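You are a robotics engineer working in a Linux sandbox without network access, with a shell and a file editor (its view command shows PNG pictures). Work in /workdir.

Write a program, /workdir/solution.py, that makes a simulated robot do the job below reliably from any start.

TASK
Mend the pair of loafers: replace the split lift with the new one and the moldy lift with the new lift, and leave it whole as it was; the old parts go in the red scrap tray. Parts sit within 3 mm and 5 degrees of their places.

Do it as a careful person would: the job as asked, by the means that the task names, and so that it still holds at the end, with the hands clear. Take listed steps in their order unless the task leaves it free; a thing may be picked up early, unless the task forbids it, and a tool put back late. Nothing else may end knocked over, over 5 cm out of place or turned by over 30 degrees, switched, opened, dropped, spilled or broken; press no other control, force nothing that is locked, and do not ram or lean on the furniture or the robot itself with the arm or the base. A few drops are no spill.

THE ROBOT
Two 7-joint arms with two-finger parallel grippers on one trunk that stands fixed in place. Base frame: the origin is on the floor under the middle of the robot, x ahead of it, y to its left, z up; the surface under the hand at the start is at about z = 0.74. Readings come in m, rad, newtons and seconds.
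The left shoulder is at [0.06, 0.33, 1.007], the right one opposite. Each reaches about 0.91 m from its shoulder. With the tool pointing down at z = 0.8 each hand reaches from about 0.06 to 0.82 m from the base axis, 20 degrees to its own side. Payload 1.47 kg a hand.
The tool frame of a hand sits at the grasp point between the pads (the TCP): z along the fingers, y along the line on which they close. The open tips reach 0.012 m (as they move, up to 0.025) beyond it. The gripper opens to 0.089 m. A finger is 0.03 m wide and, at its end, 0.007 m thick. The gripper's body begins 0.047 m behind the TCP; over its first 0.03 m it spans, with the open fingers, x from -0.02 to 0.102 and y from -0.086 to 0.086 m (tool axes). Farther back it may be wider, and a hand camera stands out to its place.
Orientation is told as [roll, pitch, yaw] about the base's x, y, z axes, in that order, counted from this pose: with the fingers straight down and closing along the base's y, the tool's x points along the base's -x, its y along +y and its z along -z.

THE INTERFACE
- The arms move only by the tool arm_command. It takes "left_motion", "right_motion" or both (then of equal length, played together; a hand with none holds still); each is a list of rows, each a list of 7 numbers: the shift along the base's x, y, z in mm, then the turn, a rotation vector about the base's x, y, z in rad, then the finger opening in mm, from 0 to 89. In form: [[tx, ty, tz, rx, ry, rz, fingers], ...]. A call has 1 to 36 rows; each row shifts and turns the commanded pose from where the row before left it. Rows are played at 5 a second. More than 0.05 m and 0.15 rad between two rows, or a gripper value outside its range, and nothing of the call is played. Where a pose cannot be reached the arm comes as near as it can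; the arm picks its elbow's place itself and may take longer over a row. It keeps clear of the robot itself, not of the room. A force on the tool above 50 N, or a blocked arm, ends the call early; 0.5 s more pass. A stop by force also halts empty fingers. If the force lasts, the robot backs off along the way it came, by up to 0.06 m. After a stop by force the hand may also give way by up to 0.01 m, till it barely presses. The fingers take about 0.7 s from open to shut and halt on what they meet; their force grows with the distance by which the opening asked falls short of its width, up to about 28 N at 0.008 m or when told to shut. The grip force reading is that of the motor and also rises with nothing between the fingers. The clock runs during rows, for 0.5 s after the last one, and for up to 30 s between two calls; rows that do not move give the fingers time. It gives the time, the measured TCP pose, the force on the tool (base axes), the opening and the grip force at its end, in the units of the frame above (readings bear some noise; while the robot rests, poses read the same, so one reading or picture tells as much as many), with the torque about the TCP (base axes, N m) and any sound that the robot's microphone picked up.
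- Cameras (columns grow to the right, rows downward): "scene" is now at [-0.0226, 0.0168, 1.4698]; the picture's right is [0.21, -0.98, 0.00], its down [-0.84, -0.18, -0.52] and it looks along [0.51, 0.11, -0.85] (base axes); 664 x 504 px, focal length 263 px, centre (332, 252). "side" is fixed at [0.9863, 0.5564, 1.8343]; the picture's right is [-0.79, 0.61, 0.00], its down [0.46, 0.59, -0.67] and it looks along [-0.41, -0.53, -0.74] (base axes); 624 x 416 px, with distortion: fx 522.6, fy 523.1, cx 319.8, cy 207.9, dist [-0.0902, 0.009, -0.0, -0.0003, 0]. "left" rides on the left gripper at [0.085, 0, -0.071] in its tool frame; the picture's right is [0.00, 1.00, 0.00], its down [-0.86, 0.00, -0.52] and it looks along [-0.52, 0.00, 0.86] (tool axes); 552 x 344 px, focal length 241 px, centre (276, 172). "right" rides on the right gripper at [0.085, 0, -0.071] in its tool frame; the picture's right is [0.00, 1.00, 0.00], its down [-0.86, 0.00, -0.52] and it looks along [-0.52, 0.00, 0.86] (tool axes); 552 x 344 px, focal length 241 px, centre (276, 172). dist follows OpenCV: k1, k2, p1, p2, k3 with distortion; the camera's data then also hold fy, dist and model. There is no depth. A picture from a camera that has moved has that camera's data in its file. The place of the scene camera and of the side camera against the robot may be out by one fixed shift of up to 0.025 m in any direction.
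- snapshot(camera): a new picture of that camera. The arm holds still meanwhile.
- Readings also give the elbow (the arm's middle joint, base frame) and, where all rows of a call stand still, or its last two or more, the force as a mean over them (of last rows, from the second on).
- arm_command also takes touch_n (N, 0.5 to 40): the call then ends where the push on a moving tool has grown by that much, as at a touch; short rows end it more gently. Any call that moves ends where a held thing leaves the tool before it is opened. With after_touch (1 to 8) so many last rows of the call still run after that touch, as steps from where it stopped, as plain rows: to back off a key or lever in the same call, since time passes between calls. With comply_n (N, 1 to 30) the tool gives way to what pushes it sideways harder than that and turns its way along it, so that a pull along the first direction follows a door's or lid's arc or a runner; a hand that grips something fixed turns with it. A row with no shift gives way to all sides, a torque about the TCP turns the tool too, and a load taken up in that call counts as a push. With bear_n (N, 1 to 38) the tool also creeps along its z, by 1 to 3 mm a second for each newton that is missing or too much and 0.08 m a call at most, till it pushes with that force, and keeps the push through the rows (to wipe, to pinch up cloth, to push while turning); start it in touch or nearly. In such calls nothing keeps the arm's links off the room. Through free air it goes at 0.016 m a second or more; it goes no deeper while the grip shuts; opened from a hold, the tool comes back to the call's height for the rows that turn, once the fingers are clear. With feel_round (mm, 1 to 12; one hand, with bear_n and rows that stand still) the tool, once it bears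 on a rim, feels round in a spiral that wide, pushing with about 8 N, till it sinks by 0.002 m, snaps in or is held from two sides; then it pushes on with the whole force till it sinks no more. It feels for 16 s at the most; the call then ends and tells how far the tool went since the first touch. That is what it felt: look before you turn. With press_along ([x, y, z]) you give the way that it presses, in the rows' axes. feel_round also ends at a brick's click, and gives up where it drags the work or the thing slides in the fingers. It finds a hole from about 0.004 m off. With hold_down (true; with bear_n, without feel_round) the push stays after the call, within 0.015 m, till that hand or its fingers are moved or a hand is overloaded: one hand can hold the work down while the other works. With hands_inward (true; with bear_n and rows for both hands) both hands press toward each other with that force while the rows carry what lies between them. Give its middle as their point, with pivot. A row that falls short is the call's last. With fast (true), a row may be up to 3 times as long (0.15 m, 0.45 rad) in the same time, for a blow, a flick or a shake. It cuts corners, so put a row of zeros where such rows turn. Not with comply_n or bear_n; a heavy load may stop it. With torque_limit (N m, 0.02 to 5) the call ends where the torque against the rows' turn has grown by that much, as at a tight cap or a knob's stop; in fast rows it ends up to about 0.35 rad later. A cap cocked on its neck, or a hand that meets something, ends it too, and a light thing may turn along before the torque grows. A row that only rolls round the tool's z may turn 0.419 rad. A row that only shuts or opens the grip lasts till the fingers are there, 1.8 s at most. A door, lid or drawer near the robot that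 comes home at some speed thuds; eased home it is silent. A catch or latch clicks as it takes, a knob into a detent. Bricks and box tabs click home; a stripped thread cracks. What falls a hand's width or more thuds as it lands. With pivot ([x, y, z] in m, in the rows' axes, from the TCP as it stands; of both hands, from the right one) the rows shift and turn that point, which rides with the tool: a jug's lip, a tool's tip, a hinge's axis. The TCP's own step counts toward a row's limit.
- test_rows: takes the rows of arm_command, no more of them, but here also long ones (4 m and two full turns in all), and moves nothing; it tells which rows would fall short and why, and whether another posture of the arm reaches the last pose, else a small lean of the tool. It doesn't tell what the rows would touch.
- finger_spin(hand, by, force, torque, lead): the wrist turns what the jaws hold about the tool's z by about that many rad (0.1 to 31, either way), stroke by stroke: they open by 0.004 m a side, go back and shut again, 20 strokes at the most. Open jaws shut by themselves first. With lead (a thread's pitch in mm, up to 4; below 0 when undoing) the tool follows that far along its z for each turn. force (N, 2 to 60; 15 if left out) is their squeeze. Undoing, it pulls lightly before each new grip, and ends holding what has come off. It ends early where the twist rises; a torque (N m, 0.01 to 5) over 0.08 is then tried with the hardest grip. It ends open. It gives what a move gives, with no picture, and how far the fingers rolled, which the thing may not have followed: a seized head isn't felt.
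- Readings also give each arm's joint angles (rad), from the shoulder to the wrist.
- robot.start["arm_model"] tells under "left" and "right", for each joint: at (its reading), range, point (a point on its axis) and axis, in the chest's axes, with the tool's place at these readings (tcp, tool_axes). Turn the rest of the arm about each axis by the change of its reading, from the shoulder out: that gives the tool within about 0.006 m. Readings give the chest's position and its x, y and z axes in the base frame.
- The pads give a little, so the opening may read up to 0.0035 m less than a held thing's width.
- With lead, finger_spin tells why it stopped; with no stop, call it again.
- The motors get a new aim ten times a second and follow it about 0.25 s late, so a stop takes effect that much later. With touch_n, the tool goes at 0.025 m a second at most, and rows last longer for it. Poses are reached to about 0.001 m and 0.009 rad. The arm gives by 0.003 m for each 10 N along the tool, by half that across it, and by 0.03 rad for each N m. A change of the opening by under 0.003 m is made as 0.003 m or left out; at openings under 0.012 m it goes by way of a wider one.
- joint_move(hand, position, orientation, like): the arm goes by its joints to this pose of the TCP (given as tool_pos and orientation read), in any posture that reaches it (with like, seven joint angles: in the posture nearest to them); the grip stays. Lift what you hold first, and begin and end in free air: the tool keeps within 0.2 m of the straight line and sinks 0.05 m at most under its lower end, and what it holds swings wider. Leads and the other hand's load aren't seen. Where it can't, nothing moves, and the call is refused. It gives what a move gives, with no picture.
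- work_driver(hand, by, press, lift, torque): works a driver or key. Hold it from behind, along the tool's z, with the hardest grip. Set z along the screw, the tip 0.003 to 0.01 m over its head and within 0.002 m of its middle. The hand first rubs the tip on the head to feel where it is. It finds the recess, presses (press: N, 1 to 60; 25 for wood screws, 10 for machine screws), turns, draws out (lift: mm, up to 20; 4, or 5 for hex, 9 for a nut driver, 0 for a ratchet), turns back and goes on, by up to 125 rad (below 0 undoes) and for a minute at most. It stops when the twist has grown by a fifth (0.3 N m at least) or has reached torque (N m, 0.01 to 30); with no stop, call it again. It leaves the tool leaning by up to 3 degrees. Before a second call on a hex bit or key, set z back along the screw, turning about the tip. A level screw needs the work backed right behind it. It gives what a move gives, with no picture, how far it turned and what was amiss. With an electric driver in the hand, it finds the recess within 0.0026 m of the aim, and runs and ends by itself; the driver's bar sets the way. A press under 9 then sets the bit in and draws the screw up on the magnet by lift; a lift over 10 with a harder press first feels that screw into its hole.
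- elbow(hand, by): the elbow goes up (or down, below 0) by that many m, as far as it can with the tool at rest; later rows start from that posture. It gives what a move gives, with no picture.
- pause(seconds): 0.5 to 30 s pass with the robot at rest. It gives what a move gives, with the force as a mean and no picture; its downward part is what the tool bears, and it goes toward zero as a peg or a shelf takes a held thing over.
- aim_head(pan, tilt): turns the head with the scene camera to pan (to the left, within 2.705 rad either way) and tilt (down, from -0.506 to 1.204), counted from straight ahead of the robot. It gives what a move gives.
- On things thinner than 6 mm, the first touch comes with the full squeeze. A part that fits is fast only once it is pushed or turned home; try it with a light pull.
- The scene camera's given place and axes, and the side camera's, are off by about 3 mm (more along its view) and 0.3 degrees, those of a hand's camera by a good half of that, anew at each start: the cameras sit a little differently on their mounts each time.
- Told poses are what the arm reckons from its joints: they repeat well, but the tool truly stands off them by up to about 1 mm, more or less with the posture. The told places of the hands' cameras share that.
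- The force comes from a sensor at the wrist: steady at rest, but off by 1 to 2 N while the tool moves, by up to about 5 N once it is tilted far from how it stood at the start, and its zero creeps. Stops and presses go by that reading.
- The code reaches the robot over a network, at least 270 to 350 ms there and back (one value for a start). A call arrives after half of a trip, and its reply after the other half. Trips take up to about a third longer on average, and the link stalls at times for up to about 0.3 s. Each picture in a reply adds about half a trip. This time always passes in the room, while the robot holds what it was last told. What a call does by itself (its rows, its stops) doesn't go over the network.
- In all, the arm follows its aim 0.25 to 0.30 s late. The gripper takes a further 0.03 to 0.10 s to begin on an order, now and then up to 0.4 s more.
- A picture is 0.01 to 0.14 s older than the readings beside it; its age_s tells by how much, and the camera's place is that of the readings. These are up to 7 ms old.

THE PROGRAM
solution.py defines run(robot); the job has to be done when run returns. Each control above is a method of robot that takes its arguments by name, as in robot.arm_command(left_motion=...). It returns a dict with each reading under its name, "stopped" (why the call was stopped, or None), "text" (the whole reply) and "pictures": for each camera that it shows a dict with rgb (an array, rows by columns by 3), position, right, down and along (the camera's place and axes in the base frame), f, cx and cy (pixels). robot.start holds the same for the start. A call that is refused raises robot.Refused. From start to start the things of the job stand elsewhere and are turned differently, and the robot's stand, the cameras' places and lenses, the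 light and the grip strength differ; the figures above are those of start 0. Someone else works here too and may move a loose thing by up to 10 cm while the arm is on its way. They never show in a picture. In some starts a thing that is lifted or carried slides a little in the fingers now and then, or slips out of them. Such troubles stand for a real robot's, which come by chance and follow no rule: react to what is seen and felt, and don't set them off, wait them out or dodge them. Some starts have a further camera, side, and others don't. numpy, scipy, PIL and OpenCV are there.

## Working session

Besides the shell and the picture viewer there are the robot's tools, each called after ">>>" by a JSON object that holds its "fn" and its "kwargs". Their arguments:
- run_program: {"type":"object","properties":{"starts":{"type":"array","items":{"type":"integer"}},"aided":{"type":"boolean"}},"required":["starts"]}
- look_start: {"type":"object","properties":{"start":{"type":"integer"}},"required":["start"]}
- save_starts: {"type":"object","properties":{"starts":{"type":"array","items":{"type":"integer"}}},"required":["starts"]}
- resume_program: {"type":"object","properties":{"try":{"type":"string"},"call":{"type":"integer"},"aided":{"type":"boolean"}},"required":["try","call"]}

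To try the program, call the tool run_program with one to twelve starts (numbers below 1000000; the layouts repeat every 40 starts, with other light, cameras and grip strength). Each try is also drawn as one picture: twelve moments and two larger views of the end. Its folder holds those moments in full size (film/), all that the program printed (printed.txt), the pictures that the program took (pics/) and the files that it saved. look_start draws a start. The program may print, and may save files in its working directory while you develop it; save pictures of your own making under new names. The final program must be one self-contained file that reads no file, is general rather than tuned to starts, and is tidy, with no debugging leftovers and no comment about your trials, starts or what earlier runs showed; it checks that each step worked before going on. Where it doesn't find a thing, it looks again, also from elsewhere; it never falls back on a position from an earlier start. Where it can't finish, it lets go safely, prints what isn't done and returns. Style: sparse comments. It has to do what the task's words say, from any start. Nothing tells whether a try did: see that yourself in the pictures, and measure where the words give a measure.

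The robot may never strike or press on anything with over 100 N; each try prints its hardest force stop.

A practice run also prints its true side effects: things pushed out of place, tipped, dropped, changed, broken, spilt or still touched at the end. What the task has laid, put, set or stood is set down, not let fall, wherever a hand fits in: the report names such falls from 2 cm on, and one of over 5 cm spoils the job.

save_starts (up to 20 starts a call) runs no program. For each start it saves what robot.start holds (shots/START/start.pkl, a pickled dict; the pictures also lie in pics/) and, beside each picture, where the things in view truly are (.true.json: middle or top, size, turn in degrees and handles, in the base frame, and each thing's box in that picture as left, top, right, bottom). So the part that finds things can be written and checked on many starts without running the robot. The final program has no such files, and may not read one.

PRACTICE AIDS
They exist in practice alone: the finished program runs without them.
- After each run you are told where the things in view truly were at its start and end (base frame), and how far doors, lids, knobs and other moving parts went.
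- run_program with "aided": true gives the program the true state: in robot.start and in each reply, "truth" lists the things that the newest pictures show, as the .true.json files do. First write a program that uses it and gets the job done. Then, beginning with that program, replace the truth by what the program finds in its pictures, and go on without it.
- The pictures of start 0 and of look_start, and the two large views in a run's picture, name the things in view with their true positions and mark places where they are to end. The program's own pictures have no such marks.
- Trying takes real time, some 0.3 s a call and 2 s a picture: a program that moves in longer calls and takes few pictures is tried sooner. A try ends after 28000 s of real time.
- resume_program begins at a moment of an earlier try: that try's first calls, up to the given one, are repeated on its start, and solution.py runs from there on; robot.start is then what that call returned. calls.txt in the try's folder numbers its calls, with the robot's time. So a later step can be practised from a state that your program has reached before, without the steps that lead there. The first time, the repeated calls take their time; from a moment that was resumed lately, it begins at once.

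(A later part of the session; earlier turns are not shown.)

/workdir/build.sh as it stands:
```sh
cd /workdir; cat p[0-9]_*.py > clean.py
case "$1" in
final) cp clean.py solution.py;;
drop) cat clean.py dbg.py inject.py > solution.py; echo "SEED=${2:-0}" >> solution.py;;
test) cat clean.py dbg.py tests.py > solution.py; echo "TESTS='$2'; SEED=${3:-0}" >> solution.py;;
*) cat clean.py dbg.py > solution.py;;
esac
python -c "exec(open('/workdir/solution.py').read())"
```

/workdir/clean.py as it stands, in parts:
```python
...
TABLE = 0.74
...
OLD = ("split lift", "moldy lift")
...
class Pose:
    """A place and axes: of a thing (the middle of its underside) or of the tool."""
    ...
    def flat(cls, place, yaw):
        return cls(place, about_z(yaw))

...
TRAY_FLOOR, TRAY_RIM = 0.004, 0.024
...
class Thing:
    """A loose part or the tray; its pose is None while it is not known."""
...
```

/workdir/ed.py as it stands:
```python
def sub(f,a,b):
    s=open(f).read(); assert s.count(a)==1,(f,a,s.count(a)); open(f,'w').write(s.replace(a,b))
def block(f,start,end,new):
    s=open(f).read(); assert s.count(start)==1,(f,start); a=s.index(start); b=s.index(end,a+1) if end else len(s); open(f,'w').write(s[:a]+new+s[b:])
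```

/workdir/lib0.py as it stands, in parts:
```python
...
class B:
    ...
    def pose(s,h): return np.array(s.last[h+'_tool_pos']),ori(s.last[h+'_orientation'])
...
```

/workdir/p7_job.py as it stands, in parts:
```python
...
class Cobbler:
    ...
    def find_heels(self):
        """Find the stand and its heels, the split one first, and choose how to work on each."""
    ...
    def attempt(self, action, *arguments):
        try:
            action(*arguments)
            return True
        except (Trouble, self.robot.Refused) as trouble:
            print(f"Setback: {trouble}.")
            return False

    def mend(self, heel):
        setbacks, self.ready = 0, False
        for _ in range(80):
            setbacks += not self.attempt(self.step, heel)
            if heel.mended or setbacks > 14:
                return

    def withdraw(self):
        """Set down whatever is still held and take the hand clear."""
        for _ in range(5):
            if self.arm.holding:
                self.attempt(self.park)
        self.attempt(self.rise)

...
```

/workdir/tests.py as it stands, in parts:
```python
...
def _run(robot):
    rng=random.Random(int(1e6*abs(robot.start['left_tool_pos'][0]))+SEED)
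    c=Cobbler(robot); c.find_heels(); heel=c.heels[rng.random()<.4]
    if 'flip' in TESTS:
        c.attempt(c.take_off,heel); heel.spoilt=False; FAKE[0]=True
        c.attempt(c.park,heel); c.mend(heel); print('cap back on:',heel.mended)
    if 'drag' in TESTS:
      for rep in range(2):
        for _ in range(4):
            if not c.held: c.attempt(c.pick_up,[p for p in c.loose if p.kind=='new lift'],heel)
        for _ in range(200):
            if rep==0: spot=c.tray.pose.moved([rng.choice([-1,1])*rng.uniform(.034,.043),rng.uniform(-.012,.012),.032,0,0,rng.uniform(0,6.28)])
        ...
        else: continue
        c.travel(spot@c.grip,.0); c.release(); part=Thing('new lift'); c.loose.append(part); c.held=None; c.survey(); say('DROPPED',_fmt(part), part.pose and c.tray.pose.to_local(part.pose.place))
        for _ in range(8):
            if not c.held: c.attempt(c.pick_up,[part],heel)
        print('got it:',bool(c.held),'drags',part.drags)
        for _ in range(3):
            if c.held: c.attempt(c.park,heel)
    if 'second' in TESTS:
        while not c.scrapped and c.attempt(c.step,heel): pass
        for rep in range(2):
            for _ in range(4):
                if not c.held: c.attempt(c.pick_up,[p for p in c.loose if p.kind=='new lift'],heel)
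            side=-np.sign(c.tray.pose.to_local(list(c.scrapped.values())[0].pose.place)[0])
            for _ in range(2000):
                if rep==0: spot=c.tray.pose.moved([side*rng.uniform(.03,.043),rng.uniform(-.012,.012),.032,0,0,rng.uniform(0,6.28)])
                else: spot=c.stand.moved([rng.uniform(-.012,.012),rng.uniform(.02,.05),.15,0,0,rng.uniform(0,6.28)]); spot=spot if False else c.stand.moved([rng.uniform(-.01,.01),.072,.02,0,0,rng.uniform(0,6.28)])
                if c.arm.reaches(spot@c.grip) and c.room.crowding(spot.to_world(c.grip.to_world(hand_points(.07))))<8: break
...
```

View /workdir/v/a.png

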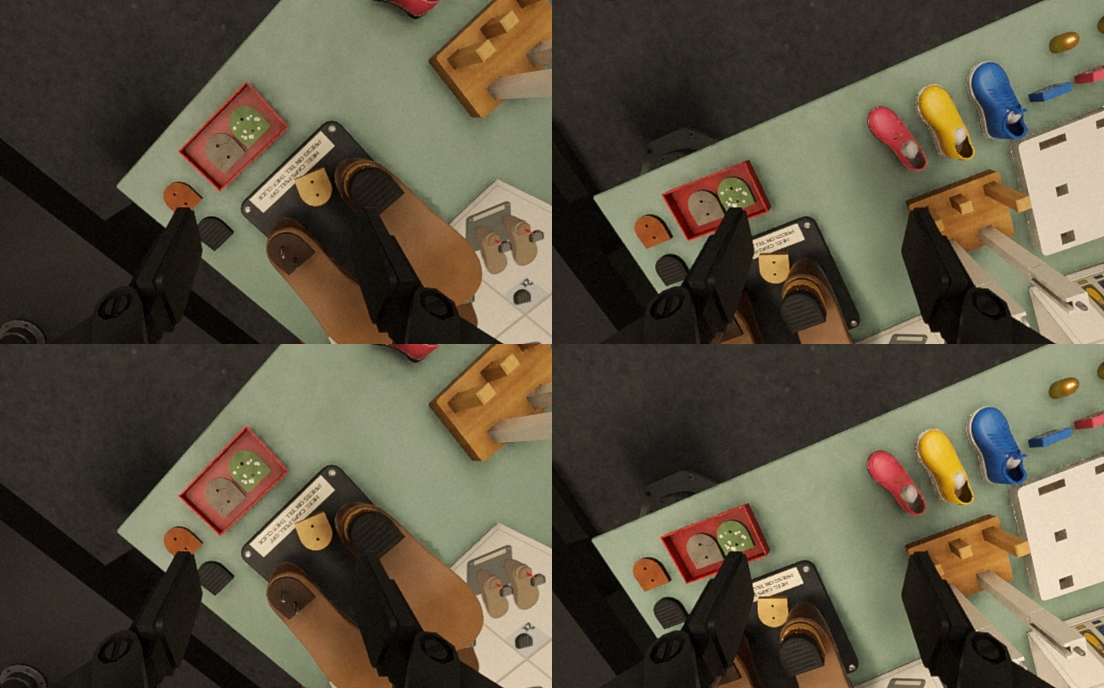

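```bash
cd /workdir && python - <<'E'
from ed import *
sub('tests.py',"    c=Cobbler(robot); c.find_heels(); heel=c.heels[rng.random()<.4]\n","""    if 'resume85' in TESTS:
        globals()['find_stand']=lambda v:Pose.flat([.51,-.188,TABLE],0.)
        c=Cobbler(robot); c.loose=[Thing('new lift'),Thing('brown lift'),Thing('heel cap')]; c.find_heels()
        heel=min(c.heels,key=lambda h:h.pose.place[0]); heel.missing=['heel cap','brown lift','new lift']; heel.spoilt=heel.clicked=False; heel.doubtful=True
        c.scrapped={k:Thing(k,Pose.flat([x,-.027,TABLE+TRAY_FLOOR],0.)) for k,x in zip(OLD,(.459,.516))}
        c.mend(heel); c.withdraw(); print('mended',heel.mended); return
    c=Cobbler(robot); c.find_heels(); heel=c.heels[rng.random()<.4]
""")
sub('tests.py',"while not c.scrapped and c.attempt(c.step,heel): pass","for _ in range(15):\n            if not c.scrapped: c.attempt(c.step,heel)")
E
sh build.sh test resume85 0; tail -2 runs/030_start85/calls.txt
```

```text
683 1377.6 s joint_move
684 1377.9 s snapshot
```

>>> {"fn": "resume_program", "kwargs": {"try": "030_start85", "call": 683, "aided": true}}

```text
start 85: the program ran to its end; ended at 1857 s after 238 calls; force stops 0; side effects: none; picture: runs/031_start85/film.png
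truly, at the start (base frame, m): new lift middle [0.706, -0.029, 0.744], turned 72.0 degrees; brown lift middle [0.578, -0.188, 0.851], turned -180.0 degrees; new lift middle [0.718, -0.197, 0.744], turned 176.0 degrees; brown lift middle [0.442, -0.188, 0.851], turned -180.0 degrees; black heel cap middle [0.578, -0.188, 0.861], turned -180.0 degrees; black heel cap middle [0.442, -0.188, 0.861], turned -180.0 degrees; split lift middle [0.578, -0.188, 0.842], turned -180.0 degrees; moldy lift middle [0.442, -0.188, 0.842], turned -180.0 degrees; red scrap tray top [0.482, -0.027, 0.744], turned 178.0 degrees; red scrap tray middle [0.482, -0.027, 0.752], turned 178.0 degrees
truly, at the end (base frame, m): new lift middle [0.578, -0.188, 0.842], turned -180.0 degrees; brown lift middle [0.579, -0.188, 0.851], turned -180.0 degrees; new lift middle [0.442, -0.187, 0.842], turned 180.0 degrees; brown lift middle [0.442, -0.187, 0.851], turned 180.0 degrees; black heel cap middle [0.578, -0.188, 0.861], turned -180.0 degrees; black heel cap middle [0.442, -0.188, 0.861], turned -180.0 degrees; split lift middle [0.459, -0.027, 0.748], turned 178.0 degrees; moldy lift middle [0.516, -0.026, 0.748], turned 179.0 degrees; red scrap tray top [0.485, -0.027, 0.744], turned 178.0 degrees; red scrap tray middle [0.485, -0.027, 0.752], turned 178.0 degrees; leaflet middle [0.548, -0.5, 0.873], turned -174.0 degrees; sign mast middle [0.815, -0.25, 0.834], turned 0.0 degrees; medium post middle [0.795, -0.175, 0.778], turned -180.0 degrees
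Setback: the new lift is not where it was.
Setback: a part slipped out of the left hand.
mended True
```

```bash
cd /workdir && python ev.py 031_start85 | grep -E "drag|\* new" | cut -c1-110; sh build.sh final && cmp clean.py solution.py && diff bak/final/solution.py solution.py; awk 'length>120' solution.py | wc -l; grep -cE "open\(|pickle|truth|say\(|TESTS" solution.py; ls runs | grep -cE "start7[0-9][0-9]$"
```

```text
1247,1248c1247,1249
<         for yaw, lean, lead in itertools.product(TURNS, (0.0, 0.4, -0.4, 0.8), (0.0, 0.016)):
<             tool = Pose.hand(top + lead * ahead, yaw, lean).moved([0.015 * np.sign(lean), 0, -tip_reach(0.0), 0, 0, 0])
---
>         leads = [0 * ahead, *(0.019 * about_z(angle) @ ahead for angle in (0.0, -0.3, 0.3, -0.6, 0.6, -0.9, 0.9))]
>         for yaw, lean, lead in itertools.product(self.stand.yaw + TURNS, (0.0, 0.4, -0.4, 0.8, 1.05), leads):
>             tool = Pose.hand(top + lead, yaw, lean).moved([0.015 * np.sign(lean), 0, -tip_reach(0.0), 0, 0, 0])
1250c1251
<             cost = crowding + 10 * abs(lean) + 200 * lead
---
>             cost = crowding + 10 * abs(lean) + 200 * np.linalg.norm(lead)
0
0
0Traceback (most recent call last):
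  File "/workdir/ev.py", line 22, in <module>
    if lo<=cur<=hi and (s[0]!=' ' or 'drag(' in s or '>>' in s or 'plan_grip' in s and 'V' in sys.argv) and not s.startswith('survey'):
           ^^^
NameError: name 'cur' is not defined. Did you mean: 'chr'?
```

>>> {"fn": "run_program", "kwargs": {"starts": [722,725,727,732,733,737,741,744,750,752,754,758], "aided": false}}

```text
start 722: the program ran to its end; ended at 672 s after 361 calls; force stops 0; side effects: none; picture: runs/032_start722/film.png
truly, at the start (base frame, m): new lift middle [0.697, 0.098, 0.744], turned -151.0 degrees; brown lift middle [0.578, -0.038, 0.851], turned -180.0 degrees; new lift middle [0.665, -0.037, 0.744], turned -138.0 degrees; brown lift middle [0.442, -0.038, 0.851], turned -180.0 degrees; black heel cap middle [0.578, -0.038, 0.861], turned -180.0 degrees; black heel cap middle [0.442, -0.038, 0.861], turned -180.0 degrees; split lift middle [0.578, -0.038, 0.842], turned -180.0 degrees; moldy lift middle [0.442, -0.038, 0.842], turned -180.0 degrees; red scrap tray top [0.4, 0.12, 0.744], turned -180.0 degrees; red scrap tray middle [0.4, 0.12, 0.752], turned -180.0 degrees; leaflet middle [0.512, -0.372, 0.873], turned -179.0 degrees
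truly, at the end (base frame, m): new lift middle [0.578, -0.038, 0.842], turned -180.0 degrees; brown lift middle [0.578, -0.038, 0.851], turned 180.0 degrees; new lift middle [0.442, -0.038, 0.842], turned 179.0 degrees; brown lift middle [0.442, -0.038, 0.851], turned 180.0 degrees; black heel cap middle [0.578, -0.038, 0.861], turned 179.0 degrees; black heel cap middle [0.442, -0.038, 0.861], turned -180.0 degrees; split lift middle [0.374, 0.124, 0.748], turned -180.0 degrees; moldy lift middle [0.432, 0.118, 0.748], turned 0.0 degrees; red scrap tray top [0.403, 0.12, 0.744], turned 180.0 degrees; red scrap tray middle [0.403, 0.12, 0.752], turned 180.0 degrees; leaflet middle [0.512, -0.372, 0.873], turned -179.0 degrees; sign mast middle [0.815, -0.1, 0.834], turned 0.0 degrees; medium post middle [0.795, -0.025, 0.778], turned -180.0 degrees
Setback: the new lift is not where it was.
Both loafers are mended and the old lifts are in the tray.

start 725: the program ran to its end; ended at 560 s after 328 calls; force stops 0; side effects: none; picture: runs/032_start725/film.png
truly, at the start (base frame, m): new lift middle [0.706, -0.029, 0.744], turned 72.0 degrees; brown lift middle [0.578, -0.188, 0.851], turned -180.0 degrees; new lift middle [0.718, -0.197, 0.744], turned 176.0 degrees; brown lift middle [0.442, -0.188, 0.851], turned -180.0 degrees; black heel cap middle [0.578, -0.188, 0.861], turned -180.0 degrees; black heel cap middle [0.442, -0.188, 0.861], turned -180.0 degrees; split lift middle [0.578, -0.188, 0.842], turned -180.0 degrees; moldy lift middle [0.442, -0.188, 0.842], turned -180.0 degrees; red scrap tray top [0.482, -0.027, 0.744], turned 178.0 degrees; red scrap tray middle [0.482, -0.027, 0.752], turned 178.0 degrees;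 leaflet middle [0.548, -0.5, 0.873], turned -174.0 degrees
truly, at the end (base frame, m): new lift middle [0.579, -0.187, 0.842], turned -180.0 degrees; brown lift middle [0.578, -0.187, 0.851], turned 180.0 degrees; new lift middle [0.442, -0.188, 0.842], turned -180.0 degrees; brown lift middle [0.443, -0.188, 0.851], turned -180.0 degrees; black heel cap middle [0.578, -0.188, 0.861], turned 180.0 degrees; black heel cap middle [0.442, -0.188, 0.861], turned 180.0 degrees; split lift middle [0.506, -0.025, 0.748], turned 179.0 degrees; moldy lift middle [0.449, -0.023, 0.748], turned 177.0 degrees; red scrap tray top [0.48, -0.027, 0.744], turned 178.0 degrees; red scrap tray middle [0.48, -0.027, 0.752], turned 178.0 degrees; leaflet middle [0.548, -0.5, 0.873], turned -174.0 degrees; sign mast middle [0.815, -0.25, 0.834], turned 0.0 degrees; medium post middle [0.795, -0.175, 0.778], turned -180.0 degrees
Both loafers are mended and the old lifts are in the tray.

start 727: the program ran to its end; ended at 605 s after 348 calls; force stops 0; side effects: none; picture: runs/032_start727/film.png
truly, at the start (base frame, m): new lift middle [0.707, -0.119, 0.744], turned 166.0 degrees; brown lift middle [0.578, -0.088, 0.851], turned -180.0 degrees; new lift middle [0.357, -0.075, 0.744], turned 144.0 degrees; brown lift middle [0.442, -0.088, 0.851], turned -180.0 degrees; black heel cap middle [0.578, -0.088, 0.861], turned -180.0 degrees; black heel cap middle [0.442, -0.088, 0.861], turned -180.0 degrees; split lift middle [0.578, -0.088, 0.842], turned -180.0 degrees; moldy lift middle [0.442, -0.088, 0.842], turned -180.0 degrees; red scrap tray top [0.4, 0.07, 0.744], turned -180.0 degrees; red scrap tray middle [0.4, 0.07, 0.752], turned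 -180.0 degrees; leaflet middle [0.536, -0.414, 0.873], turned 179.0 degrees
truly, at the end (base frame, m): new lift middle [0.442, -0.088, 0.842], turned 180.0 degrees; brown lift middle [0.578, -0.088, 0.851], turned -180.0 degrees; new lift middle [0.578, -0.088, 0.842], turned -180.0 degrees; brown lift middle [0.442, -0.088, 0.851], turned 180.0 degrees; black heel cap middle [0.578, -0.088, 0.861], turned 180.0 degrees; black heel cap middle [0.442, -0.088, 0.861], turned -180.0 degrees; split lift middle [0.376, 0.072, 0.748], turned 179.0 degrees; moldy lift middle [0.433, 0.074, 0.748], turned -179.0 degrees; red scrap tray top [0.403, 0.07, 0.744], turned -180.0 degrees; red scrap tray middle [0.403, 0.07, 0.752], turned -180.0 degrees; leaflet middle [0.536, -0.414, 0.873], turned 179.0 degrees; sign mast middle [0.815, -0.15, 0.834], turned 0.0 degrees; medium post middle [0.795, -0.075, 0.778], turned -180.0 degrees
Both loafers are mended and the old lifts are in the tray.

start 732: the program ran to its end; ended at 670 s after 364 calls; force stops 0; side effects: none; picture: runs/032_start732/film.png
truly, at the start (base frame, m): new lift middle [0.313, -0.023, 0.744], turned 35.0 degrees; brown lift middle [0.528, -0.038, 0.851], turned -180.0 degrees; new lift middle [0.653, -0.125, 0.744], turned -133.0 degrees; brown lift middle [0.392, -0.038, 0.851], turned -180.0 degrees; black heel cap middle [0.528, -0.038, 0.861], turned -180.0 degrees; black heel cap middle [0.392, -0.038, 0.861], turned -180.0 degrees; split lift middle [0.528, -0.038, 0.842], turned -180.0 degrees; moldy lift middle [0.392, -0.038, 0.842], turned -180.0 degrees; red scrap tray top [0.461, 0.094, 0.744], turned 2.0 degrees; red scrap tray middle [0.461, 0.094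, 0.752], turned 2.0 degrees; leaflet middle [0.543, -0.347, 0.873], turned -174.0 degrees
truly, at the end (base frame, m): new lift middle [0.528, -0.038, 0.842], turned 180.0 degrees; brown lift middle [0.528, -0.038, 0.851], turned -180.0 degrees; new lift middle [0.392, -0.038, 0.842], turned 180.0 degrees; brown lift middle [0.392, -0.038, 0.851], turned -180.0 degrees; black heel cap middle [0.528, -0.038, 0.861], turned -180.0 degrees; black heel cap middle [0.392, -0.038, 0.861], turned -180.0 degrees; split lift middle [0.485, 0.094, 0.748], turned -179.0 degrees; moldy lift middle [0.428, 0.094, 0.748], turned -178.0 degrees; red scrap tray top [0.458, 0.094, 0.744], turned 1.0 degrees; red scrap tray middle [0.458, 0.094, 0.752], turned 1.0 degrees; leaflet middle [0.543, -0.347, 0.873], turned -174.0 degrees; sign mast middle [0.765, -0.1, 0.834], turned 0.0 degrees; medium post middle [0.745, -0.025, 0.778], turned -180.0 degrees
Setback: the new lift is not where it was.
Both loafers are mended and the old lifts are in the tray.

start 733: the program ran to its end; ended at 573 s after 321 calls; force stops 0; side effects: none; picture: runs/032_start733/film.png
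truly, at the start (base frame, m): new lift middle [0.627, -0.003, 0.744], turned 98.0 degrees; brown lift middle [0.578, -0.138, 0.851], turned 180.0 degrees; new lift middle [0.708, -0.218, 0.744], turned 147.0 degrees; brown lift middle [0.442, -0.138, 0.851], turned 180.0 degrees; black heel cap middle [0.578, -0.138, 0.861], turned 180.0 degrees; black heel cap middle [0.442, -0.138, 0.861], turned 180.0 degrees; split lift middle [0.578, -0.138, 0.842], turned 180.0 degrees; moldy lift middle [0.442, -0.138, 0.842], turned 180.0 degrees; red scrap tray top [0.4, 0.02, 0.744], turned -180.0 degrees; red scrap tray middle [0.4, 0.02, 0.752], turned -180.0 degrees; leaflet middle [0.521, -0.455, 0.873], turned -176.0 degrees
truly, at the end (base frame, m): new lift middle [0.578, -0.138, 0.842], turned -179.0 degrees; brown lift middle [0.578, -0.138, 0.851], turned -180.0 degrees; new lift middle [0.442, -0.138, 0.842], turned 180.0 degrees; brown lift middle [0.442, -0.138, 0.851], turned 180.0 degrees; black heel cap middle [0.578, -0.138, 0.861], turned -179.0 degrees; black heel cap middle [0.442, -0.138, 0.861], turned -180.0 degrees; split lift middle [0.376, 0.019, 0.748], turned -180.0 degrees; moldy lift middle [0.434, 0.022, 0.748], turned -179.0 degrees; red scrap tray top [0.403, 0.02, 0.744], turned -180.0 degrees; red scrap tray middle [0.403, 0.02, 0.752], turned -180.0 degrees; leaflet middle [0.521, -0.455, 0.873], turned -176.0 degrees; sign mast middle [0.815, -0.2, 0.834], turned 0.0 degrees; medium post middle [0.795, -0.125, 0.778], turned -180.0 degrees
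Both loafers are mended and the old lifts are in the tray.

start 737: the program ran to its end; ended at 591 s after 330 calls; force stops 0; side effects: none; picture: runs/032_start737/film.png
truly, at the start (base frame, m): new lift middle [0.635, -0.047, 0.744], turned 56.0 degrees; brown lift middle [0.628, -0.188, 0.851], turned -180.0 degrees; new lift middle [0.732, -0.11, 0.744], turned 63.0 degrees; brown lift middle [0.492, -0.188, 0.851], turned -180.0 degrees; black heel cap middle [0.628, -0.188, 0.861], turned -180.0 degrees; black heel cap middle [0.492, -0.188, 0.861], turned -180.0 degrees; split lift middle [0.628, -0.188, 0.842], turned -180.0 degrees; moldy lift middle [0.492, -0.188, 0.842], turned -180.0 degrees; red scrap tray top [0.45, -0.03, 0.744], turned -180.0 degrees; red scrap tray middle [0.45, -0.03, 0.752], turned -180.0 degrees
truly, at the end (base frame, m): new lift middle [0.628, -0.188, 0.842], turned 180.0 degrees; brown lift middle [0.628, -0.187, 0.851], turned 179.0 degrees; new lift middle [0.492, -0.188, 0.842], turned -180.0 degrees; brown lift middle [0.492, -0.188, 0.851], turned 179.0 degrees; black heel cap middle [0.628, -0.188, 0.861], turned 180.0 degrees; black heel cap middle [0.492, -0.188, 0.861], turned -179.0 degrees; split lift middle [0.419, -0.029, 0.748], turned -179.0 degrees; moldy lift middle [0.485, -0.027, 0.748], turned -179.0 degrees; red scrap tray top [0.454, -0.03, 0.744], turned -180.0 degrees; red scrap tray middle [0.454, -0.03, 0.752], turned -180.0 degrees; leaflet middle [0.684, -0.487, 0.873], turned 173.0 degrees; sign mast middle [0.865, -0.25, 0.834], turned 0.0 degrees; medium post middle [0.845, -0.175, 0.778], turned -180.0 degrees
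Both loafers are mended and the old lifts are in the tray.

start 741: the program ran to its end; ended at 662 s after 359 calls; force stops 0; side effects: none; picture: runs/032_start741/film.png
truly, at the start (base frame, m): new lift middle [0.685, -0.09, 0.744], turned 89.0 degrees; brown lift middle [0.578, -0.088, 0.851], turned -180.0 degrees; new lift middle [0.602, 0.045, 0.744], turned -160.0 degrees; brown lift middle [0.442, -0.088, 0.851], turned -180.0 degrees; black heel cap middle [0.578, -0.088, 0.861], turned -180.0 degrees; black heel cap middle [0.442, -0.088, 0.861], turned -180.0 degrees; split lift middle [0.578, -0.088, 0.842], turned -180.0 degrees; moldy lift middle [0.442, -0.088, 0.842], turned -180.0 degrees; red scrap tray top [0.4, 0.07, 0.744], turned -180.0 degrees; leaflet middle [0.551, -0.394, 0.873], turned 174.0 degrees; red scrap tray middle [0.4, 0.07, 0.752], turned -180.0 degrees; sign mast middle [0.815, -0.15, 0.834], turned 0.0 degrees
truly, at the end (base frame, m): new lift middle [0.442, -0.088, 0.842], turned 180.0 degrees; brown lift middle [0.578, -0.088, 0.851], turned -180.0 degrees; new lift middle [0.578, -0.088, 0.842], turned -180.0 degrees; brown lift middle [0.442, -0.088, 0.851], turned -180.0 degrees; black heel cap middle [0.578, -0.088, 0.861], turned -179.0 degrees; black heel cap middle [0.442, -0.088, 0.861], turned -180.0 degrees; split lift middle [0.426, 0.069, 0.748], turned 180.0 degrees; moldy lift middle [0.368, 0.069, 0.748], turned -180.0 degrees; red scrap tray top [0.399, 0.07, 0.744], turned 180.0 degrees; red scrap tray middle [0.399, 0.07, 0.752], turned 180.0 degrees; leaflet middle [0.551, -0.394, 0.873], turned 174.0 degrees; sign mast middle [0.815, -0.15, 0.834], turned 0.0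 degrees; medium post middle [0.795, -0.075, 0.778], turned -180.0 degrees
Setback: the new lift is not where it was.
Both loafers are mended and the old lifts are in the tray.

start 744: the program ran to its end; ended at 742 s after 407 calls; force stops 0; side effects: none; picture: runs/032_start744/film.png
truly, at the start (base frame, m): new lift middle [0.645, 0.017, 0.744], turned -105.0 degrees; brown lift middle [0.528, -0.038, 0.851], turned -180.0 degrees; new lift middle [0.573, 0.104, 0.744], turned 88.0 degrees; brown lift middle [0.392, -0.038, 0.851], turned -180.0 degrees; black heel cap middle [0.528, -0.038, 0.861], turned -180.0 degrees; black heel cap middle [0.392, -0.038, 0.861], turned -180.0 degrees; split lift middle [0.528, -0.038, 0.842], turned -180.0 degrees; moldy lift middle [0.392, -0.038, 0.842], turned -180.0 degrees; red scrap tray top [0.35, 0.12, 0.744], turned -180.0 degrees; leaflet middle [0.477, -0.337, 0.873], turned -179.0 degrees; red scrap tray middle [0.35, 0.12, 0.752], turned -180.0 degrees
truly, at the end (base frame, m): new lift middle [0.392, -0.038, 0.842], turned 179.0 degrees; brown lift middle [0.528, -0.038, 0.851], turned -180.0 degrees; new lift middle [0.528, -0.038, 0.842], turned 180.0 degrees; brown lift middle [0.392, -0.038, 0.851], turned -180.0 degrees; black heel cap middle [0.528, -0.038, 0.861], turned -180.0 degrees; black heel cap middle [0.392, -0.038, 0.861], turned 180.0 degrees; split lift middle [0.327, 0.118, 0.748], turned -180.0 degrees; moldy lift middle [0.383, 0.122, 0.748], turned -179.0 degrees; red scrap tray top [0.352, 0.12, 0.744], turned -180.0 degrees; red scrap tray middle [0.352, 0.12, 0.752], turned -180.0 degrees; leaflet middle [0.477, -0.337, 0.873], turned -179.0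 degrees; sign mast middle [0.765, -0.1, 0.834], turned 0.0 degrees; medium post middle [0.745, -0.025, 0.778], turned -180.0 degrees
Setback: the brown lift is not where it was.
Setback: a part slipped out of the left hand.
Setback: a part slipped out of the left hand.
Setback: the heel cap is not where it was.
Both loafers are mended and the old lifts are in the tray.

start 750: the program ran to its end; ended at 611 s after 352 calls; force stops 0; side effects: none; picture: runs/032_start750/film.png
truly, at the start (base frame, m): new lift middle [0.676, 0.115, 0.744], turned 9.0 degrees; brown lift middle [0.577, 0.099, 0.851], turned -135.0 degrees; new lift middle [0.575, 0.26, 0.744], turned -157.0 degrees; brown lift middle [0.481, 0.003, 0.851], turned -135.0 degrees; black heel cap middle [0.577, 0.099, 0.861], turned -135.0 degrees; black heel cap middle [0.481, 0.003, 0.861], turned -135.0 degrees; split lift middle [0.577, 0.099, 0.842], turned -135.0 degrees; moldy lift middle [0.481, 0.003, 0.842], turned -135.0 degrees; red scrap tray top [0.339, 0.085, 0.744], turned -135.0 degrees; red scrap tray middle [0.339, 0.085, 0.752], turned -135.0 degrees; pink baby loafer middle [0.623, 0.347, 0.765], turned -131.0 degrees
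truly, at the end (base frame, m): new lift middle [0.481, 0.003, 0.842], turned -135.0 degrees; brown lift middle [0.578, 0.099, 0.851], turned -135.0 degrees; new lift middle [0.577, 0.099, 0.842], turned -135.0 degrees; brown lift middle [0.481, 0.003, 0.851], turned -135.0 degrees; black heel cap middle [0.577, 0.099, 0.861], turned -135.0 degrees; black heel cap middle [0.481, 0.003, 0.861], turned -135.0 degrees; split lift middle [0.321, 0.069, 0.748], turned -136.0 degrees; moldy lift middle [0.363, 0.108, 0.748], turned -135.0 degrees; red scrap tray top [0.341, 0.086, 0.744], turned -135.0 degrees; red scrap tray middle [0.341, 0.086, 0.752], turned -135.0 degrees; leaflet middle [0.771, -0.112, 0.873], turned -126.0 degrees; sign mast middle [0.788, 0.223, 0.834], turned 45.0 degrees; medium post middle [0.721, 0.262, 0.778], turned -135.0 degrees
Both loafers are mended and the old lifts are in the tray.

start 752: the program ran to its end; ended at 589 s after 323 calls; force stops 0; side effects: none; picture: runs/032_start752/film.png
truly, at the start (base frame, m): new lift middle [0.701, 0.116, 0.744], turned -7.0 degrees; brown lift middle [0.578, -0.038, 0.851], turned -180.0 degrees; brown lift middle [0.442, -0.038, 0.851], turned -180.0 degrees; black heel cap middle [0.578, -0.038, 0.861], turned -180.0 degrees; black heel cap middle [0.442, -0.038, 0.861], turned -180.0 degrees; split lift middle [0.578, -0.038, 0.842], turned -180.0 degrees; moldy lift middle [0.442, -0.038, 0.842], turned -180.0 degrees; red scrap tray top [0.489, 0.122, 0.744], turned -145.0 degrees; leaflet middle [0.597, -0.366, 0.873], turned -178.0 degrees; red scrap tray middle [0.489, 0.122, 0.752], turned -145.0 degrees
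truly, at the end (base frame, m): new lift middle [0.578, -0.038, 0.842], turned -180.0 degrees; brown lift middle [0.578, -0.038, 0.851], turned 179.0 degrees; new lift middle [0.442, -0.038, 0.842], turned -180.0 degrees; brown lift middle [0.442, -0.038, 0.851], turned 180.0 degrees; black heel cap middle [0.578, -0.038, 0.861], turned 180.0 degrees; black heel cap middle [0.442, -0.038, 0.861], turned -180.0 degrees; split lift middle [0.47, 0.108, 0.748], turned -145.0 degrees; moldy lift middle [0.515, 0.143, 0.748], turned -143.0 degrees; red scrap tray top [0.491, 0.124, 0.744], turned -145.0 degrees; red scrap tray middle [0.491, 0.124, 0.752], turned -145.0 degrees; leaflet middle [0.597, -0.366, 0.873], turned -178.0 degrees; sign mast middle [0.815, -0.1, 0.834], turned 0.0 degrees; medium post middle [0.795, -0.025, 0.778], turned -180.0 degrees
Both loafers are mended and the old lifts are in the tray.

start 754: the program ran to its end; ended at 1711 s after 755 calls; force stops 0; side effects: none; picture: runs/032_start754/film.png
truly, at the start (base frame, m): new lift middle [0.768, -0.163, 0.744], turned -4.0 degrees; brown lift middle [0.628, -0.138, 0.851], turned -180.0 degrees; new lift middle [0.685, -0.025, 0.744], turned -14.0 degrees; brown lift middle [0.492, -0.138, 0.851], turned -180.0 degrees; black heel cap middle [0.628, -0.138, 0.861], turned -180.0 degrees; black heel cap middle [0.492, -0.138, 0.861], turned -180.0 degrees; split lift middle [0.628, -0.138, 0.842], turned -180.0 degrees; moldy lift middle [0.492, -0.138, 0.842], turned -180.0 degrees; red scrap tray top [0.45, 0.02, 0.744], turned -180.0 degrees; leaflet middle [0.585, -0.462, 0.873], turned 178.0 degrees; red scrap tray middle [0.45, 0.02, 0.752], turned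 -180.0 degrees
truly, at the end (base frame, m): new lift middle [0.492, -0.138, 0.842], turned 180.0 degrees; brown lift middle [0.629, -0.138, 0.851], turned -180.0 degrees; new lift middle [0.628, -0.138, 0.842], turned 179.0 degrees; brown lift middle [0.492, -0.138, 0.851], turned -180.0 degrees; black heel cap middle [0.628, -0.138, 0.861], turned -180.0 degrees; black heel cap middle [0.358, -0.074, 0.768], turned -41.0 degrees; split lift middle [0.426, 0.02, 0.748], turned -180.0 degrees; moldy lift middle [0.484, 0.022, 0.748], turned -180.0 degrees; red scrap tray top [0.452, 0.02, 0.744], turned -180.0 degrees; leaflet middle [0.585, -0.462, 0.873], turned 178.0 degrees; red scrap tray middle [0.452, 0.02, 0.752], turned -180.0 degrees
Setback: a part slipped out of the left hand.
Setback: a part slipped out of the right hand.
Setback: no heel cap was found.
Setback: no heel cap was found.
Setback: no heel cap was found.
Setback: no heel cap was found.
Setback: no heel cap was found.
Setback: no heel cap was found.
Setback: no heel cap was found.
Setback: no heel cap was found.
Setback: no heel cap was found.
Setback: no heel cap was found.
Setback: no heel cap was found.
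Setback: no heel cap was found.
Setback: no heel cap was found.
Not done: the heel with the moldy lift is not mended.

start 758: the program ran to its end; ended at 622 s after 339 calls; force stops 0; side effects: none; picture: runs/032_start758/film.png
truly, at the start (base frame, m): new lift middle [0.52, -0.083, 0.744], turned -56.0 degrees; brown lift middle [0.528, -0.188, 0.851], turned -180.0 degrees; new lift middle [0.616, -0.052, 0.744], turned 106.0 degrees; brown lift middle [0.392, -0.188, 0.851], turned -180.0 degrees; black heel cap middle [0.528, -0.188, 0.861], turned -180.0 degrees; black heel cap middle [0.392, -0.188, 0.861], turned -180.0 degrees; split lift middle [0.528, -0.188, 0.842], turned -180.0 degrees; moldy lift middle [0.392, -0.188, 0.842], turned -180.0 degrees; red scrap tray top [0.35, -0.03, 0.744], turned -180.0 degrees; leaflet middle [0.557, -0.472, 0.873], turned -170.0 degrees; red scrap tray middle [0.35, -0.03, 0.752], turned -180.0 degrees
truly, at the end (base frame, m): new lift middle [0.393, -0.188, 0.842], turned 180.0 degrees; brown lift middle [0.529, -0.188, 0.851], turned -180.0 degrees; new lift middle [0.529, -0.187, 0.842], turned -180.0 degrees; brown lift middle [0.393, -0.188, 0.851], turned -180.0 degrees; black heel cap middle [0.528, -0.188, 0.861], turned -180.0 degrees; black heel cap middle [0.392, -0.188, 0.861], turned -179.0 degrees; split lift middle [0.374, -0.03, 0.748], turned 180.0 degrees; moldy lift middle [0.316, -0.03, 0.748], turned 180.0 degrees; red scrap tray top [0.346, -0.03, 0.744], turned 180.0 degrees; red scrap tray middle [0.346, -0.03, 0.752], turned 180.0 degrees; leaflet middle [0.557, -0.472, 0.873], turned -170.0 degrees; sign mast middle [0.765, -0.25, 0.834], turned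 0.0 degrees; medium post middle [0.745, -0.175, 0.778], turned -180.0 degrees
Both loafers are mended and the old lifts are in the tray.
```

```bash
cd /workdir && cmp solution.py clean.py && echo same && wc -l solution.py && ls runs/032_start754 && cat runs/032_start754/printed.txt && tail -60 runs/032_start754/calls.txt | cut -c1-200
```

```text
same
1563 solution.py
calls.txt
film
film.png
pics
printed.txt
solution.py
Setback: a part slipped out of the left hand.
Setback: a part slipped out of the right hand.
Setback: no heel cap was found.
Setback: no heel cap was found.
Setback: no heel cap was found.
Setback: no heel cap was found.
Setback: no heel cap was found.
Setback: no heel cap was found.
Setback: no heel cap was found.
Setback: no heel cap was found.
Setback: no heel cap was found.
Setback: no heel cap was found.
Setback: no heel cap was found.
Setback: no heel cap was found.
Setback: no heel cap was found.
Not done: the heel with the moldy lift is not mended.
696 1555.7 s joint_move
697 1556.1 s snapshot
698 1558.0 s joint_move
699 1558.3 s snapshot
700 1560.2 s joint_move
701 1560.6 s snapshot
702 1563.1 s joint_move
703 1563.4 s snapshot
704 1595.1 s joint_move
705 1595.5 s snapshot
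706 1597.1 s joint_move
707 1597.5 s snapshot
708 1599.5 s joint_move
709 1599.8 s snapshot
710 1602.3 s joint_move
711 1602.6 s snapshot
712 1604.6 s joint_move
713 1605.0 s snapshot
714 1607.4 s joint_move
715 1607.7 s snapshot
716 1609.4 s joint_move
717 1609.8 s snapshot
718 1623.9 s joint_move
719 1624.2 s snapshot
720 1626.0 s joint_move
721 1626.3 s snapshot
722 1629.6 s joint_move
723 1629.9 s snapshot
724 1632.8 s joint_move
725 1633.2 s snapshot
726 1635.1 s joint_move
727 1635.4 s snapshot
728 1637.2 s joint_move
729 1637.6 s snapshot
730 1668.5 s joint_move
731 1668.9 s snapshot
732 1670.6 s joint_move
733 1671.0 s snapshot
734 1673.0 s joint_move
735 1673.4 s snapshot
736 1675.8 s joint_move
737 1676.1 s snapshot
738 1678.3 s joint_move
739 1678.6 s snapshot
740 1681.0 s joint_move
741 1681.3 s snapshot
742 1683.1 s joint_move
743 1683.4 s snapshot
744 1697.5 s joint_move
745 1697.8 s snapshot
746 1699.4 s joint_move
747 1699.7 s snapshot
748 1702.2 s joint_move
749 1702.5 s snapshot
750 1705.3 s joint_move
751 1705.6 s snapshot
752 1708.2 s joint_move
753 1708.6 s snapshot
754 1710.4 s joint_move
755 1710.7 s snapshot
```

View /workdir/runs/032_start754/film.png

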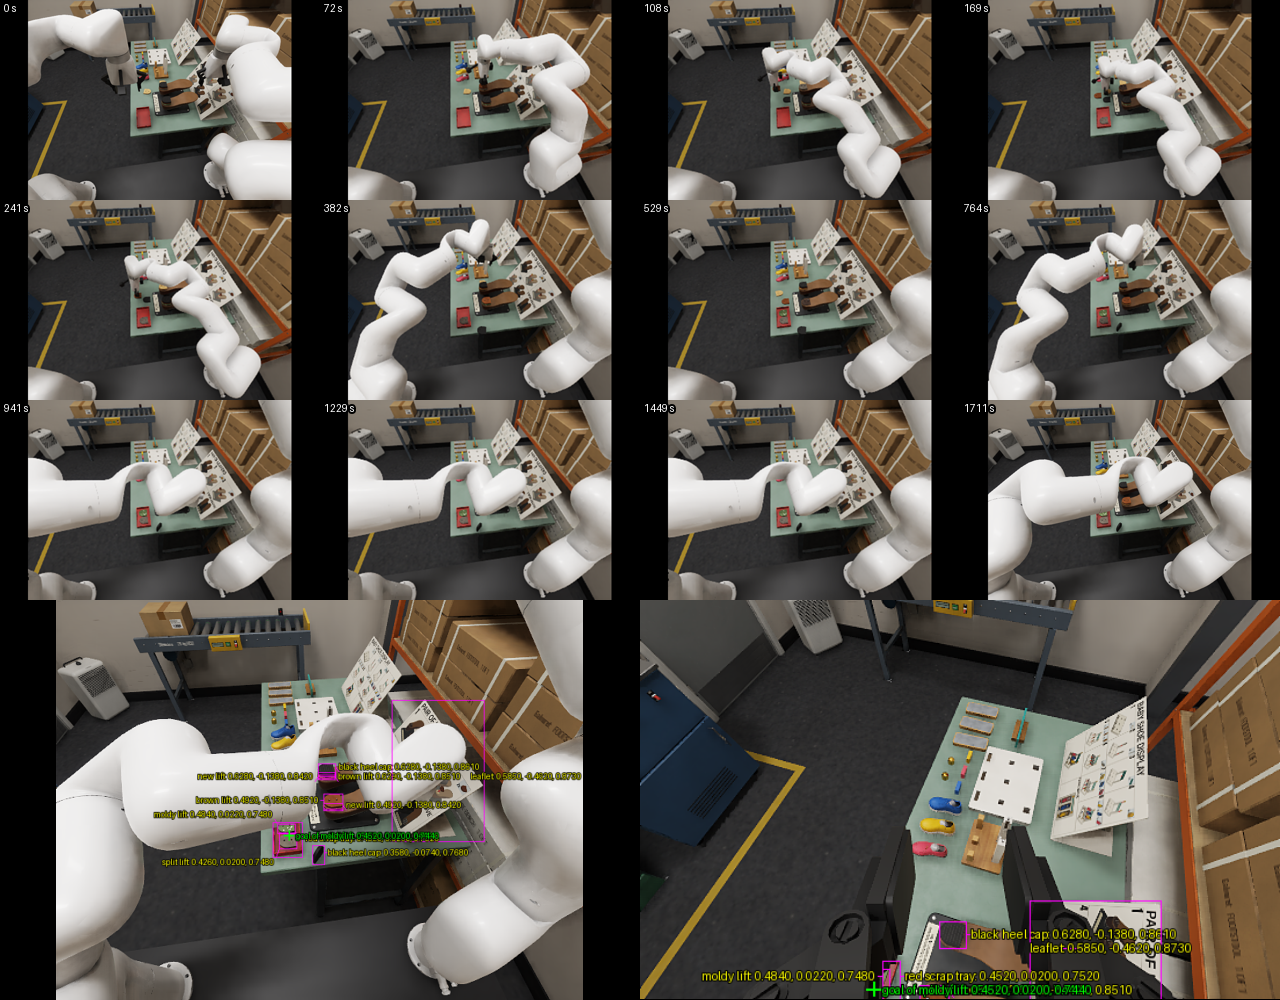

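```bash
cd /workdir && ls runs/032_start754/film && python3 - <<'E'
from PIL import Image
import glob
fs=sorted(glob.glob('runs/032_start754/film/*'))
print([ (f,Image.open(f).size) for f in fs])
E
awk '$2>235 && $2<800' runs/032_start754/calls.txt | grep -v -E 'snapshot' | cut -c1-160 | head -220
```

```text
00_0s.png
01_72s.png
02_108s.png
03_169s.png
04_241s.png
05_382s.png
06_529s.png
07_764s.png
08_941s.png
09_1229s.png
10_1449s.png
11_1711s.png
[('runs/032_start754/film/00_0s.png', (640, 400)), ('runs/032_start754/film/01_72s.png', (640, 400)), ('runs/032_start754/film/02_108s.png', (640, 400)), ('runs/032_start754/film/03_169s.png', (640, 400)), ('runs/032_start754/film/04_241s.png', (640, 400)), ('runs/032_start754/film/05_382s.png', (640, 400)), ('runs/032_start754/film/06_529s.png', (640, 400)), ('runs/032_start754/film/07_764s.png', (640, 400)), ('runs/032_start754/film/08_941s.png', (640, 400)), ('runs/032_start754/film/09_1229s.png', (640, 400)), ('runs/032_start754/film/10_1449s.png', (640, 400)), ('runs/032_start754/film/11_1711s.png', (640, 400))]
121 236.6 s arm_command
122 239.5 s arm_command
124 241.4 s arm_command
125 243.6 s arm_command
126 245.6 s arm_command
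128 247.6 s arm_command
129 249.9 s arm_command
130 251.9 s joint_move
131 253.2 s arm_command
133 255.2 s arm_command
134 257.5 s arm_command
135 259.3 s arm_command
136 260.8 s arm_command
138 263.1 s arm_command
139 264.5 s arm_command
140 265.8 s joint_move
141 269.1 s arm_command
143 271.0 s arm_command
144 273.9 s arm_command
146 275.7 s arm_command
147 278.0 s arm_command
148 280.7 s arm_command
150 282.8 s arm_command
151 285.0 s arm_command
152 287.2 s joint_move
153 289.3 s arm_command
155 291.2 s arm_command
156 293.2 s arm_command
157 295.6 s arm_command
158 297.1 s arm_command
160 299.7 s arm_command
161 300.9 s joint_move
162 302.8 s arm_command
163 303.9 s arm_command
164 305.1 s arm_command
165 306.1 s arm_command
166 307.2 s arm_command
167 308.4 s arm_command
168 309.5 s arm_command
169 311.0 s arm_command
170 312.9 s arm_command
171 315.3 s joint_move
172 318.1 s joint_move
173 320.0 s arm_command
174 323.8 s joint_move
176 325.6 s arm_command
177 327.7 s arm_command
178 329.6 s arm_command
179 330.7 s arm_command
180 331.8 s arm_command
182 334.3 s arm_command
183 335.9 s arm_command
184 337.7 s joint_move
185 340.8 s arm_command
186 341.9 s arm_command
187 343.8 s arm_command
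188 345.4 s arm_command
189 347.1 s joint_move
191 349.5 s arm_command
192 351.3 s joint_move
194 354.4 s joint_move
196 356.4 s joint_move
198 359.3 s joint_move
200 361.7 s joint_move
202 363.6 s joint_move
204 366.3 s joint_move
206 382.4 s arm_command
207 385.8 s joint_move
209 387.6 s arm_command
210 389.9 s arm_command
211 391.8 s arm_command
213 394.5 s arm_command
214 396.1 s arm_command
215 397.5 s joint_move
216 401.2 s arm_command
218 403.0 s arm_command
219 407.3 s arm_command
220 409.2 s arm_command
221 410.7 s arm_command
222 412.4 s arm_command
223 414.3 s arm_command
224 415.8 s joint_move
225 417.2 s arm_command
227 419.1 s arm_command
228 421.4 s arm_command
229 423.5 s arm_command
231 426.6 s arm_command
232 428.0 s arm_command
233 429.9 s joint_move
234 432.0 s arm_command
236 434.0 s arm_command
237 439.1 s arm_command
238 441.0 s arm_command
239 442.4 s arm_command
240 443.9 s arm_command
242 447.1 s arm_command
243 450.7 s joint_move
244 453.4 s joint_move
245 455.3 s arm_command
246 458.2 s joint_move
247 462.2 s arm_command
248 465.3 s arm_command
249 466.6 s arm_command
250 469.2 s arm_command
251 472.2 s joint_move
253 474.4 s joint_move
255 477.2 s joint_move
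257 480.6 s joint_move
259 483.6 s joint_move
261 485.5 s joint_move
263 487.8 s joint_move
265 500.8 s arm_command
266 503.9 s joint_move
267 506.0 s arm_command
269 507.9 s arm_command
270 510.7 s arm_command
272 512.5 s arm_command
273 514.8 s arm_command
274 516.9 s arm_command
276 519.0 s arm_command
277 521.1 s arm_command
278 522.8 s joint_move
279 524.1 s arm_command
280 526.4 s arm_command
281 529.3 s joint_move
282 532.0 s joint_move
283 534.1 s arm_command
284 537.9 s joint_move
285 539.2 s arm_command
287 541.9 s arm_command
288 543.9 s joint_move
290 546.2 s joint_move
292 549.0 s joint_move
294 551.8 s joint_move
296 554.1 s joint_move
298 556.9 s joint_move
300 558.8 s joint_move
302 570.8 s arm_command
303 574.2 s joint_move
305 576.1 s arm_command
306 579.0 s arm_command
308 581.0 s arm_command
309 583.3 s arm_command
310 585.2 s arm_command
312 587.2 s arm_command
313 589.5 s arm_command
314 594.3 s joint_move
315 595.6 s arm_command
317 597.6 s arm_command
318 600.2 s arm_command
319 602.5 s arm_command
320 604.0 s arm_command
322 606.3 s arm_command
323 607.6 s arm_command
324 609.0 s joint_move
325 612.3 s arm_command
327 614.1 s arm_command
328 617.1 s arm_command
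330 618.9 s arm_command
331 621.2 s arm_command
332 623.0 s arm_command
334 625.1 s arm_command
335 627.2 s arm_command
336 628.6 s joint_move
337 629.9 s arm_command
339 631.7 s arm_command
340 634.0 s arm_command
341 636.3 s arm_command
342 637.8 s arm_command
344 640.1 s arm_command
345 641.5 s arm_command
346 643.3 s joint_move
347 646.6 s arm_command
349 648.4 s arm_command
350 651.3 s arm_command
352 653.2 s arm_command
353 655.6 s arm_command
354 657.5 s arm_command
356 659.5 s arm_command
357 661.4 s arm_command
358 662.7 s joint_move
360 664.6 s arm_command
361 669.2 s arm_command
362 671.1 s arm_command
363 672.6 s arm_command
364 674.6 s arm_command
365 676.3 s arm_command
366 682.6 s joint_move
367 684.7 s arm_command
369 686.5 s arm_command
370 689.6 s arm_command
372 691.4 s arm_command
373 693.7 s arm_command
374 695.6 s arm_command
376 697.6 s arm_command
377 699.7 s arm_command
378 701.9 s joint_move
379 704.1 s joint_move
381 706.0 s arm_command
382 710.2 s arm_command
383 712.1 s arm_command
384 713.6 s arm_command
385 716.4 s arm_command
386 718.2 s arm_command
387 721.2 s joint_move
388 725.1 s arm_command
389 728.6 s arm_command
390 729.9 s arm_command
391 732.1 s arm_command
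392 734.6 s joint_move
394 737.5 s joint_move
396 739.3 s joint_move
398 742.2 s joint_move
400 744.6 s joint_move
402 746.5 s joint_move
404 748.5 s joint_move
406 763.5 s joint_move
408 765.5 s joint_move
410 769.1 s joint_move
412 771.5 s joint_move
```

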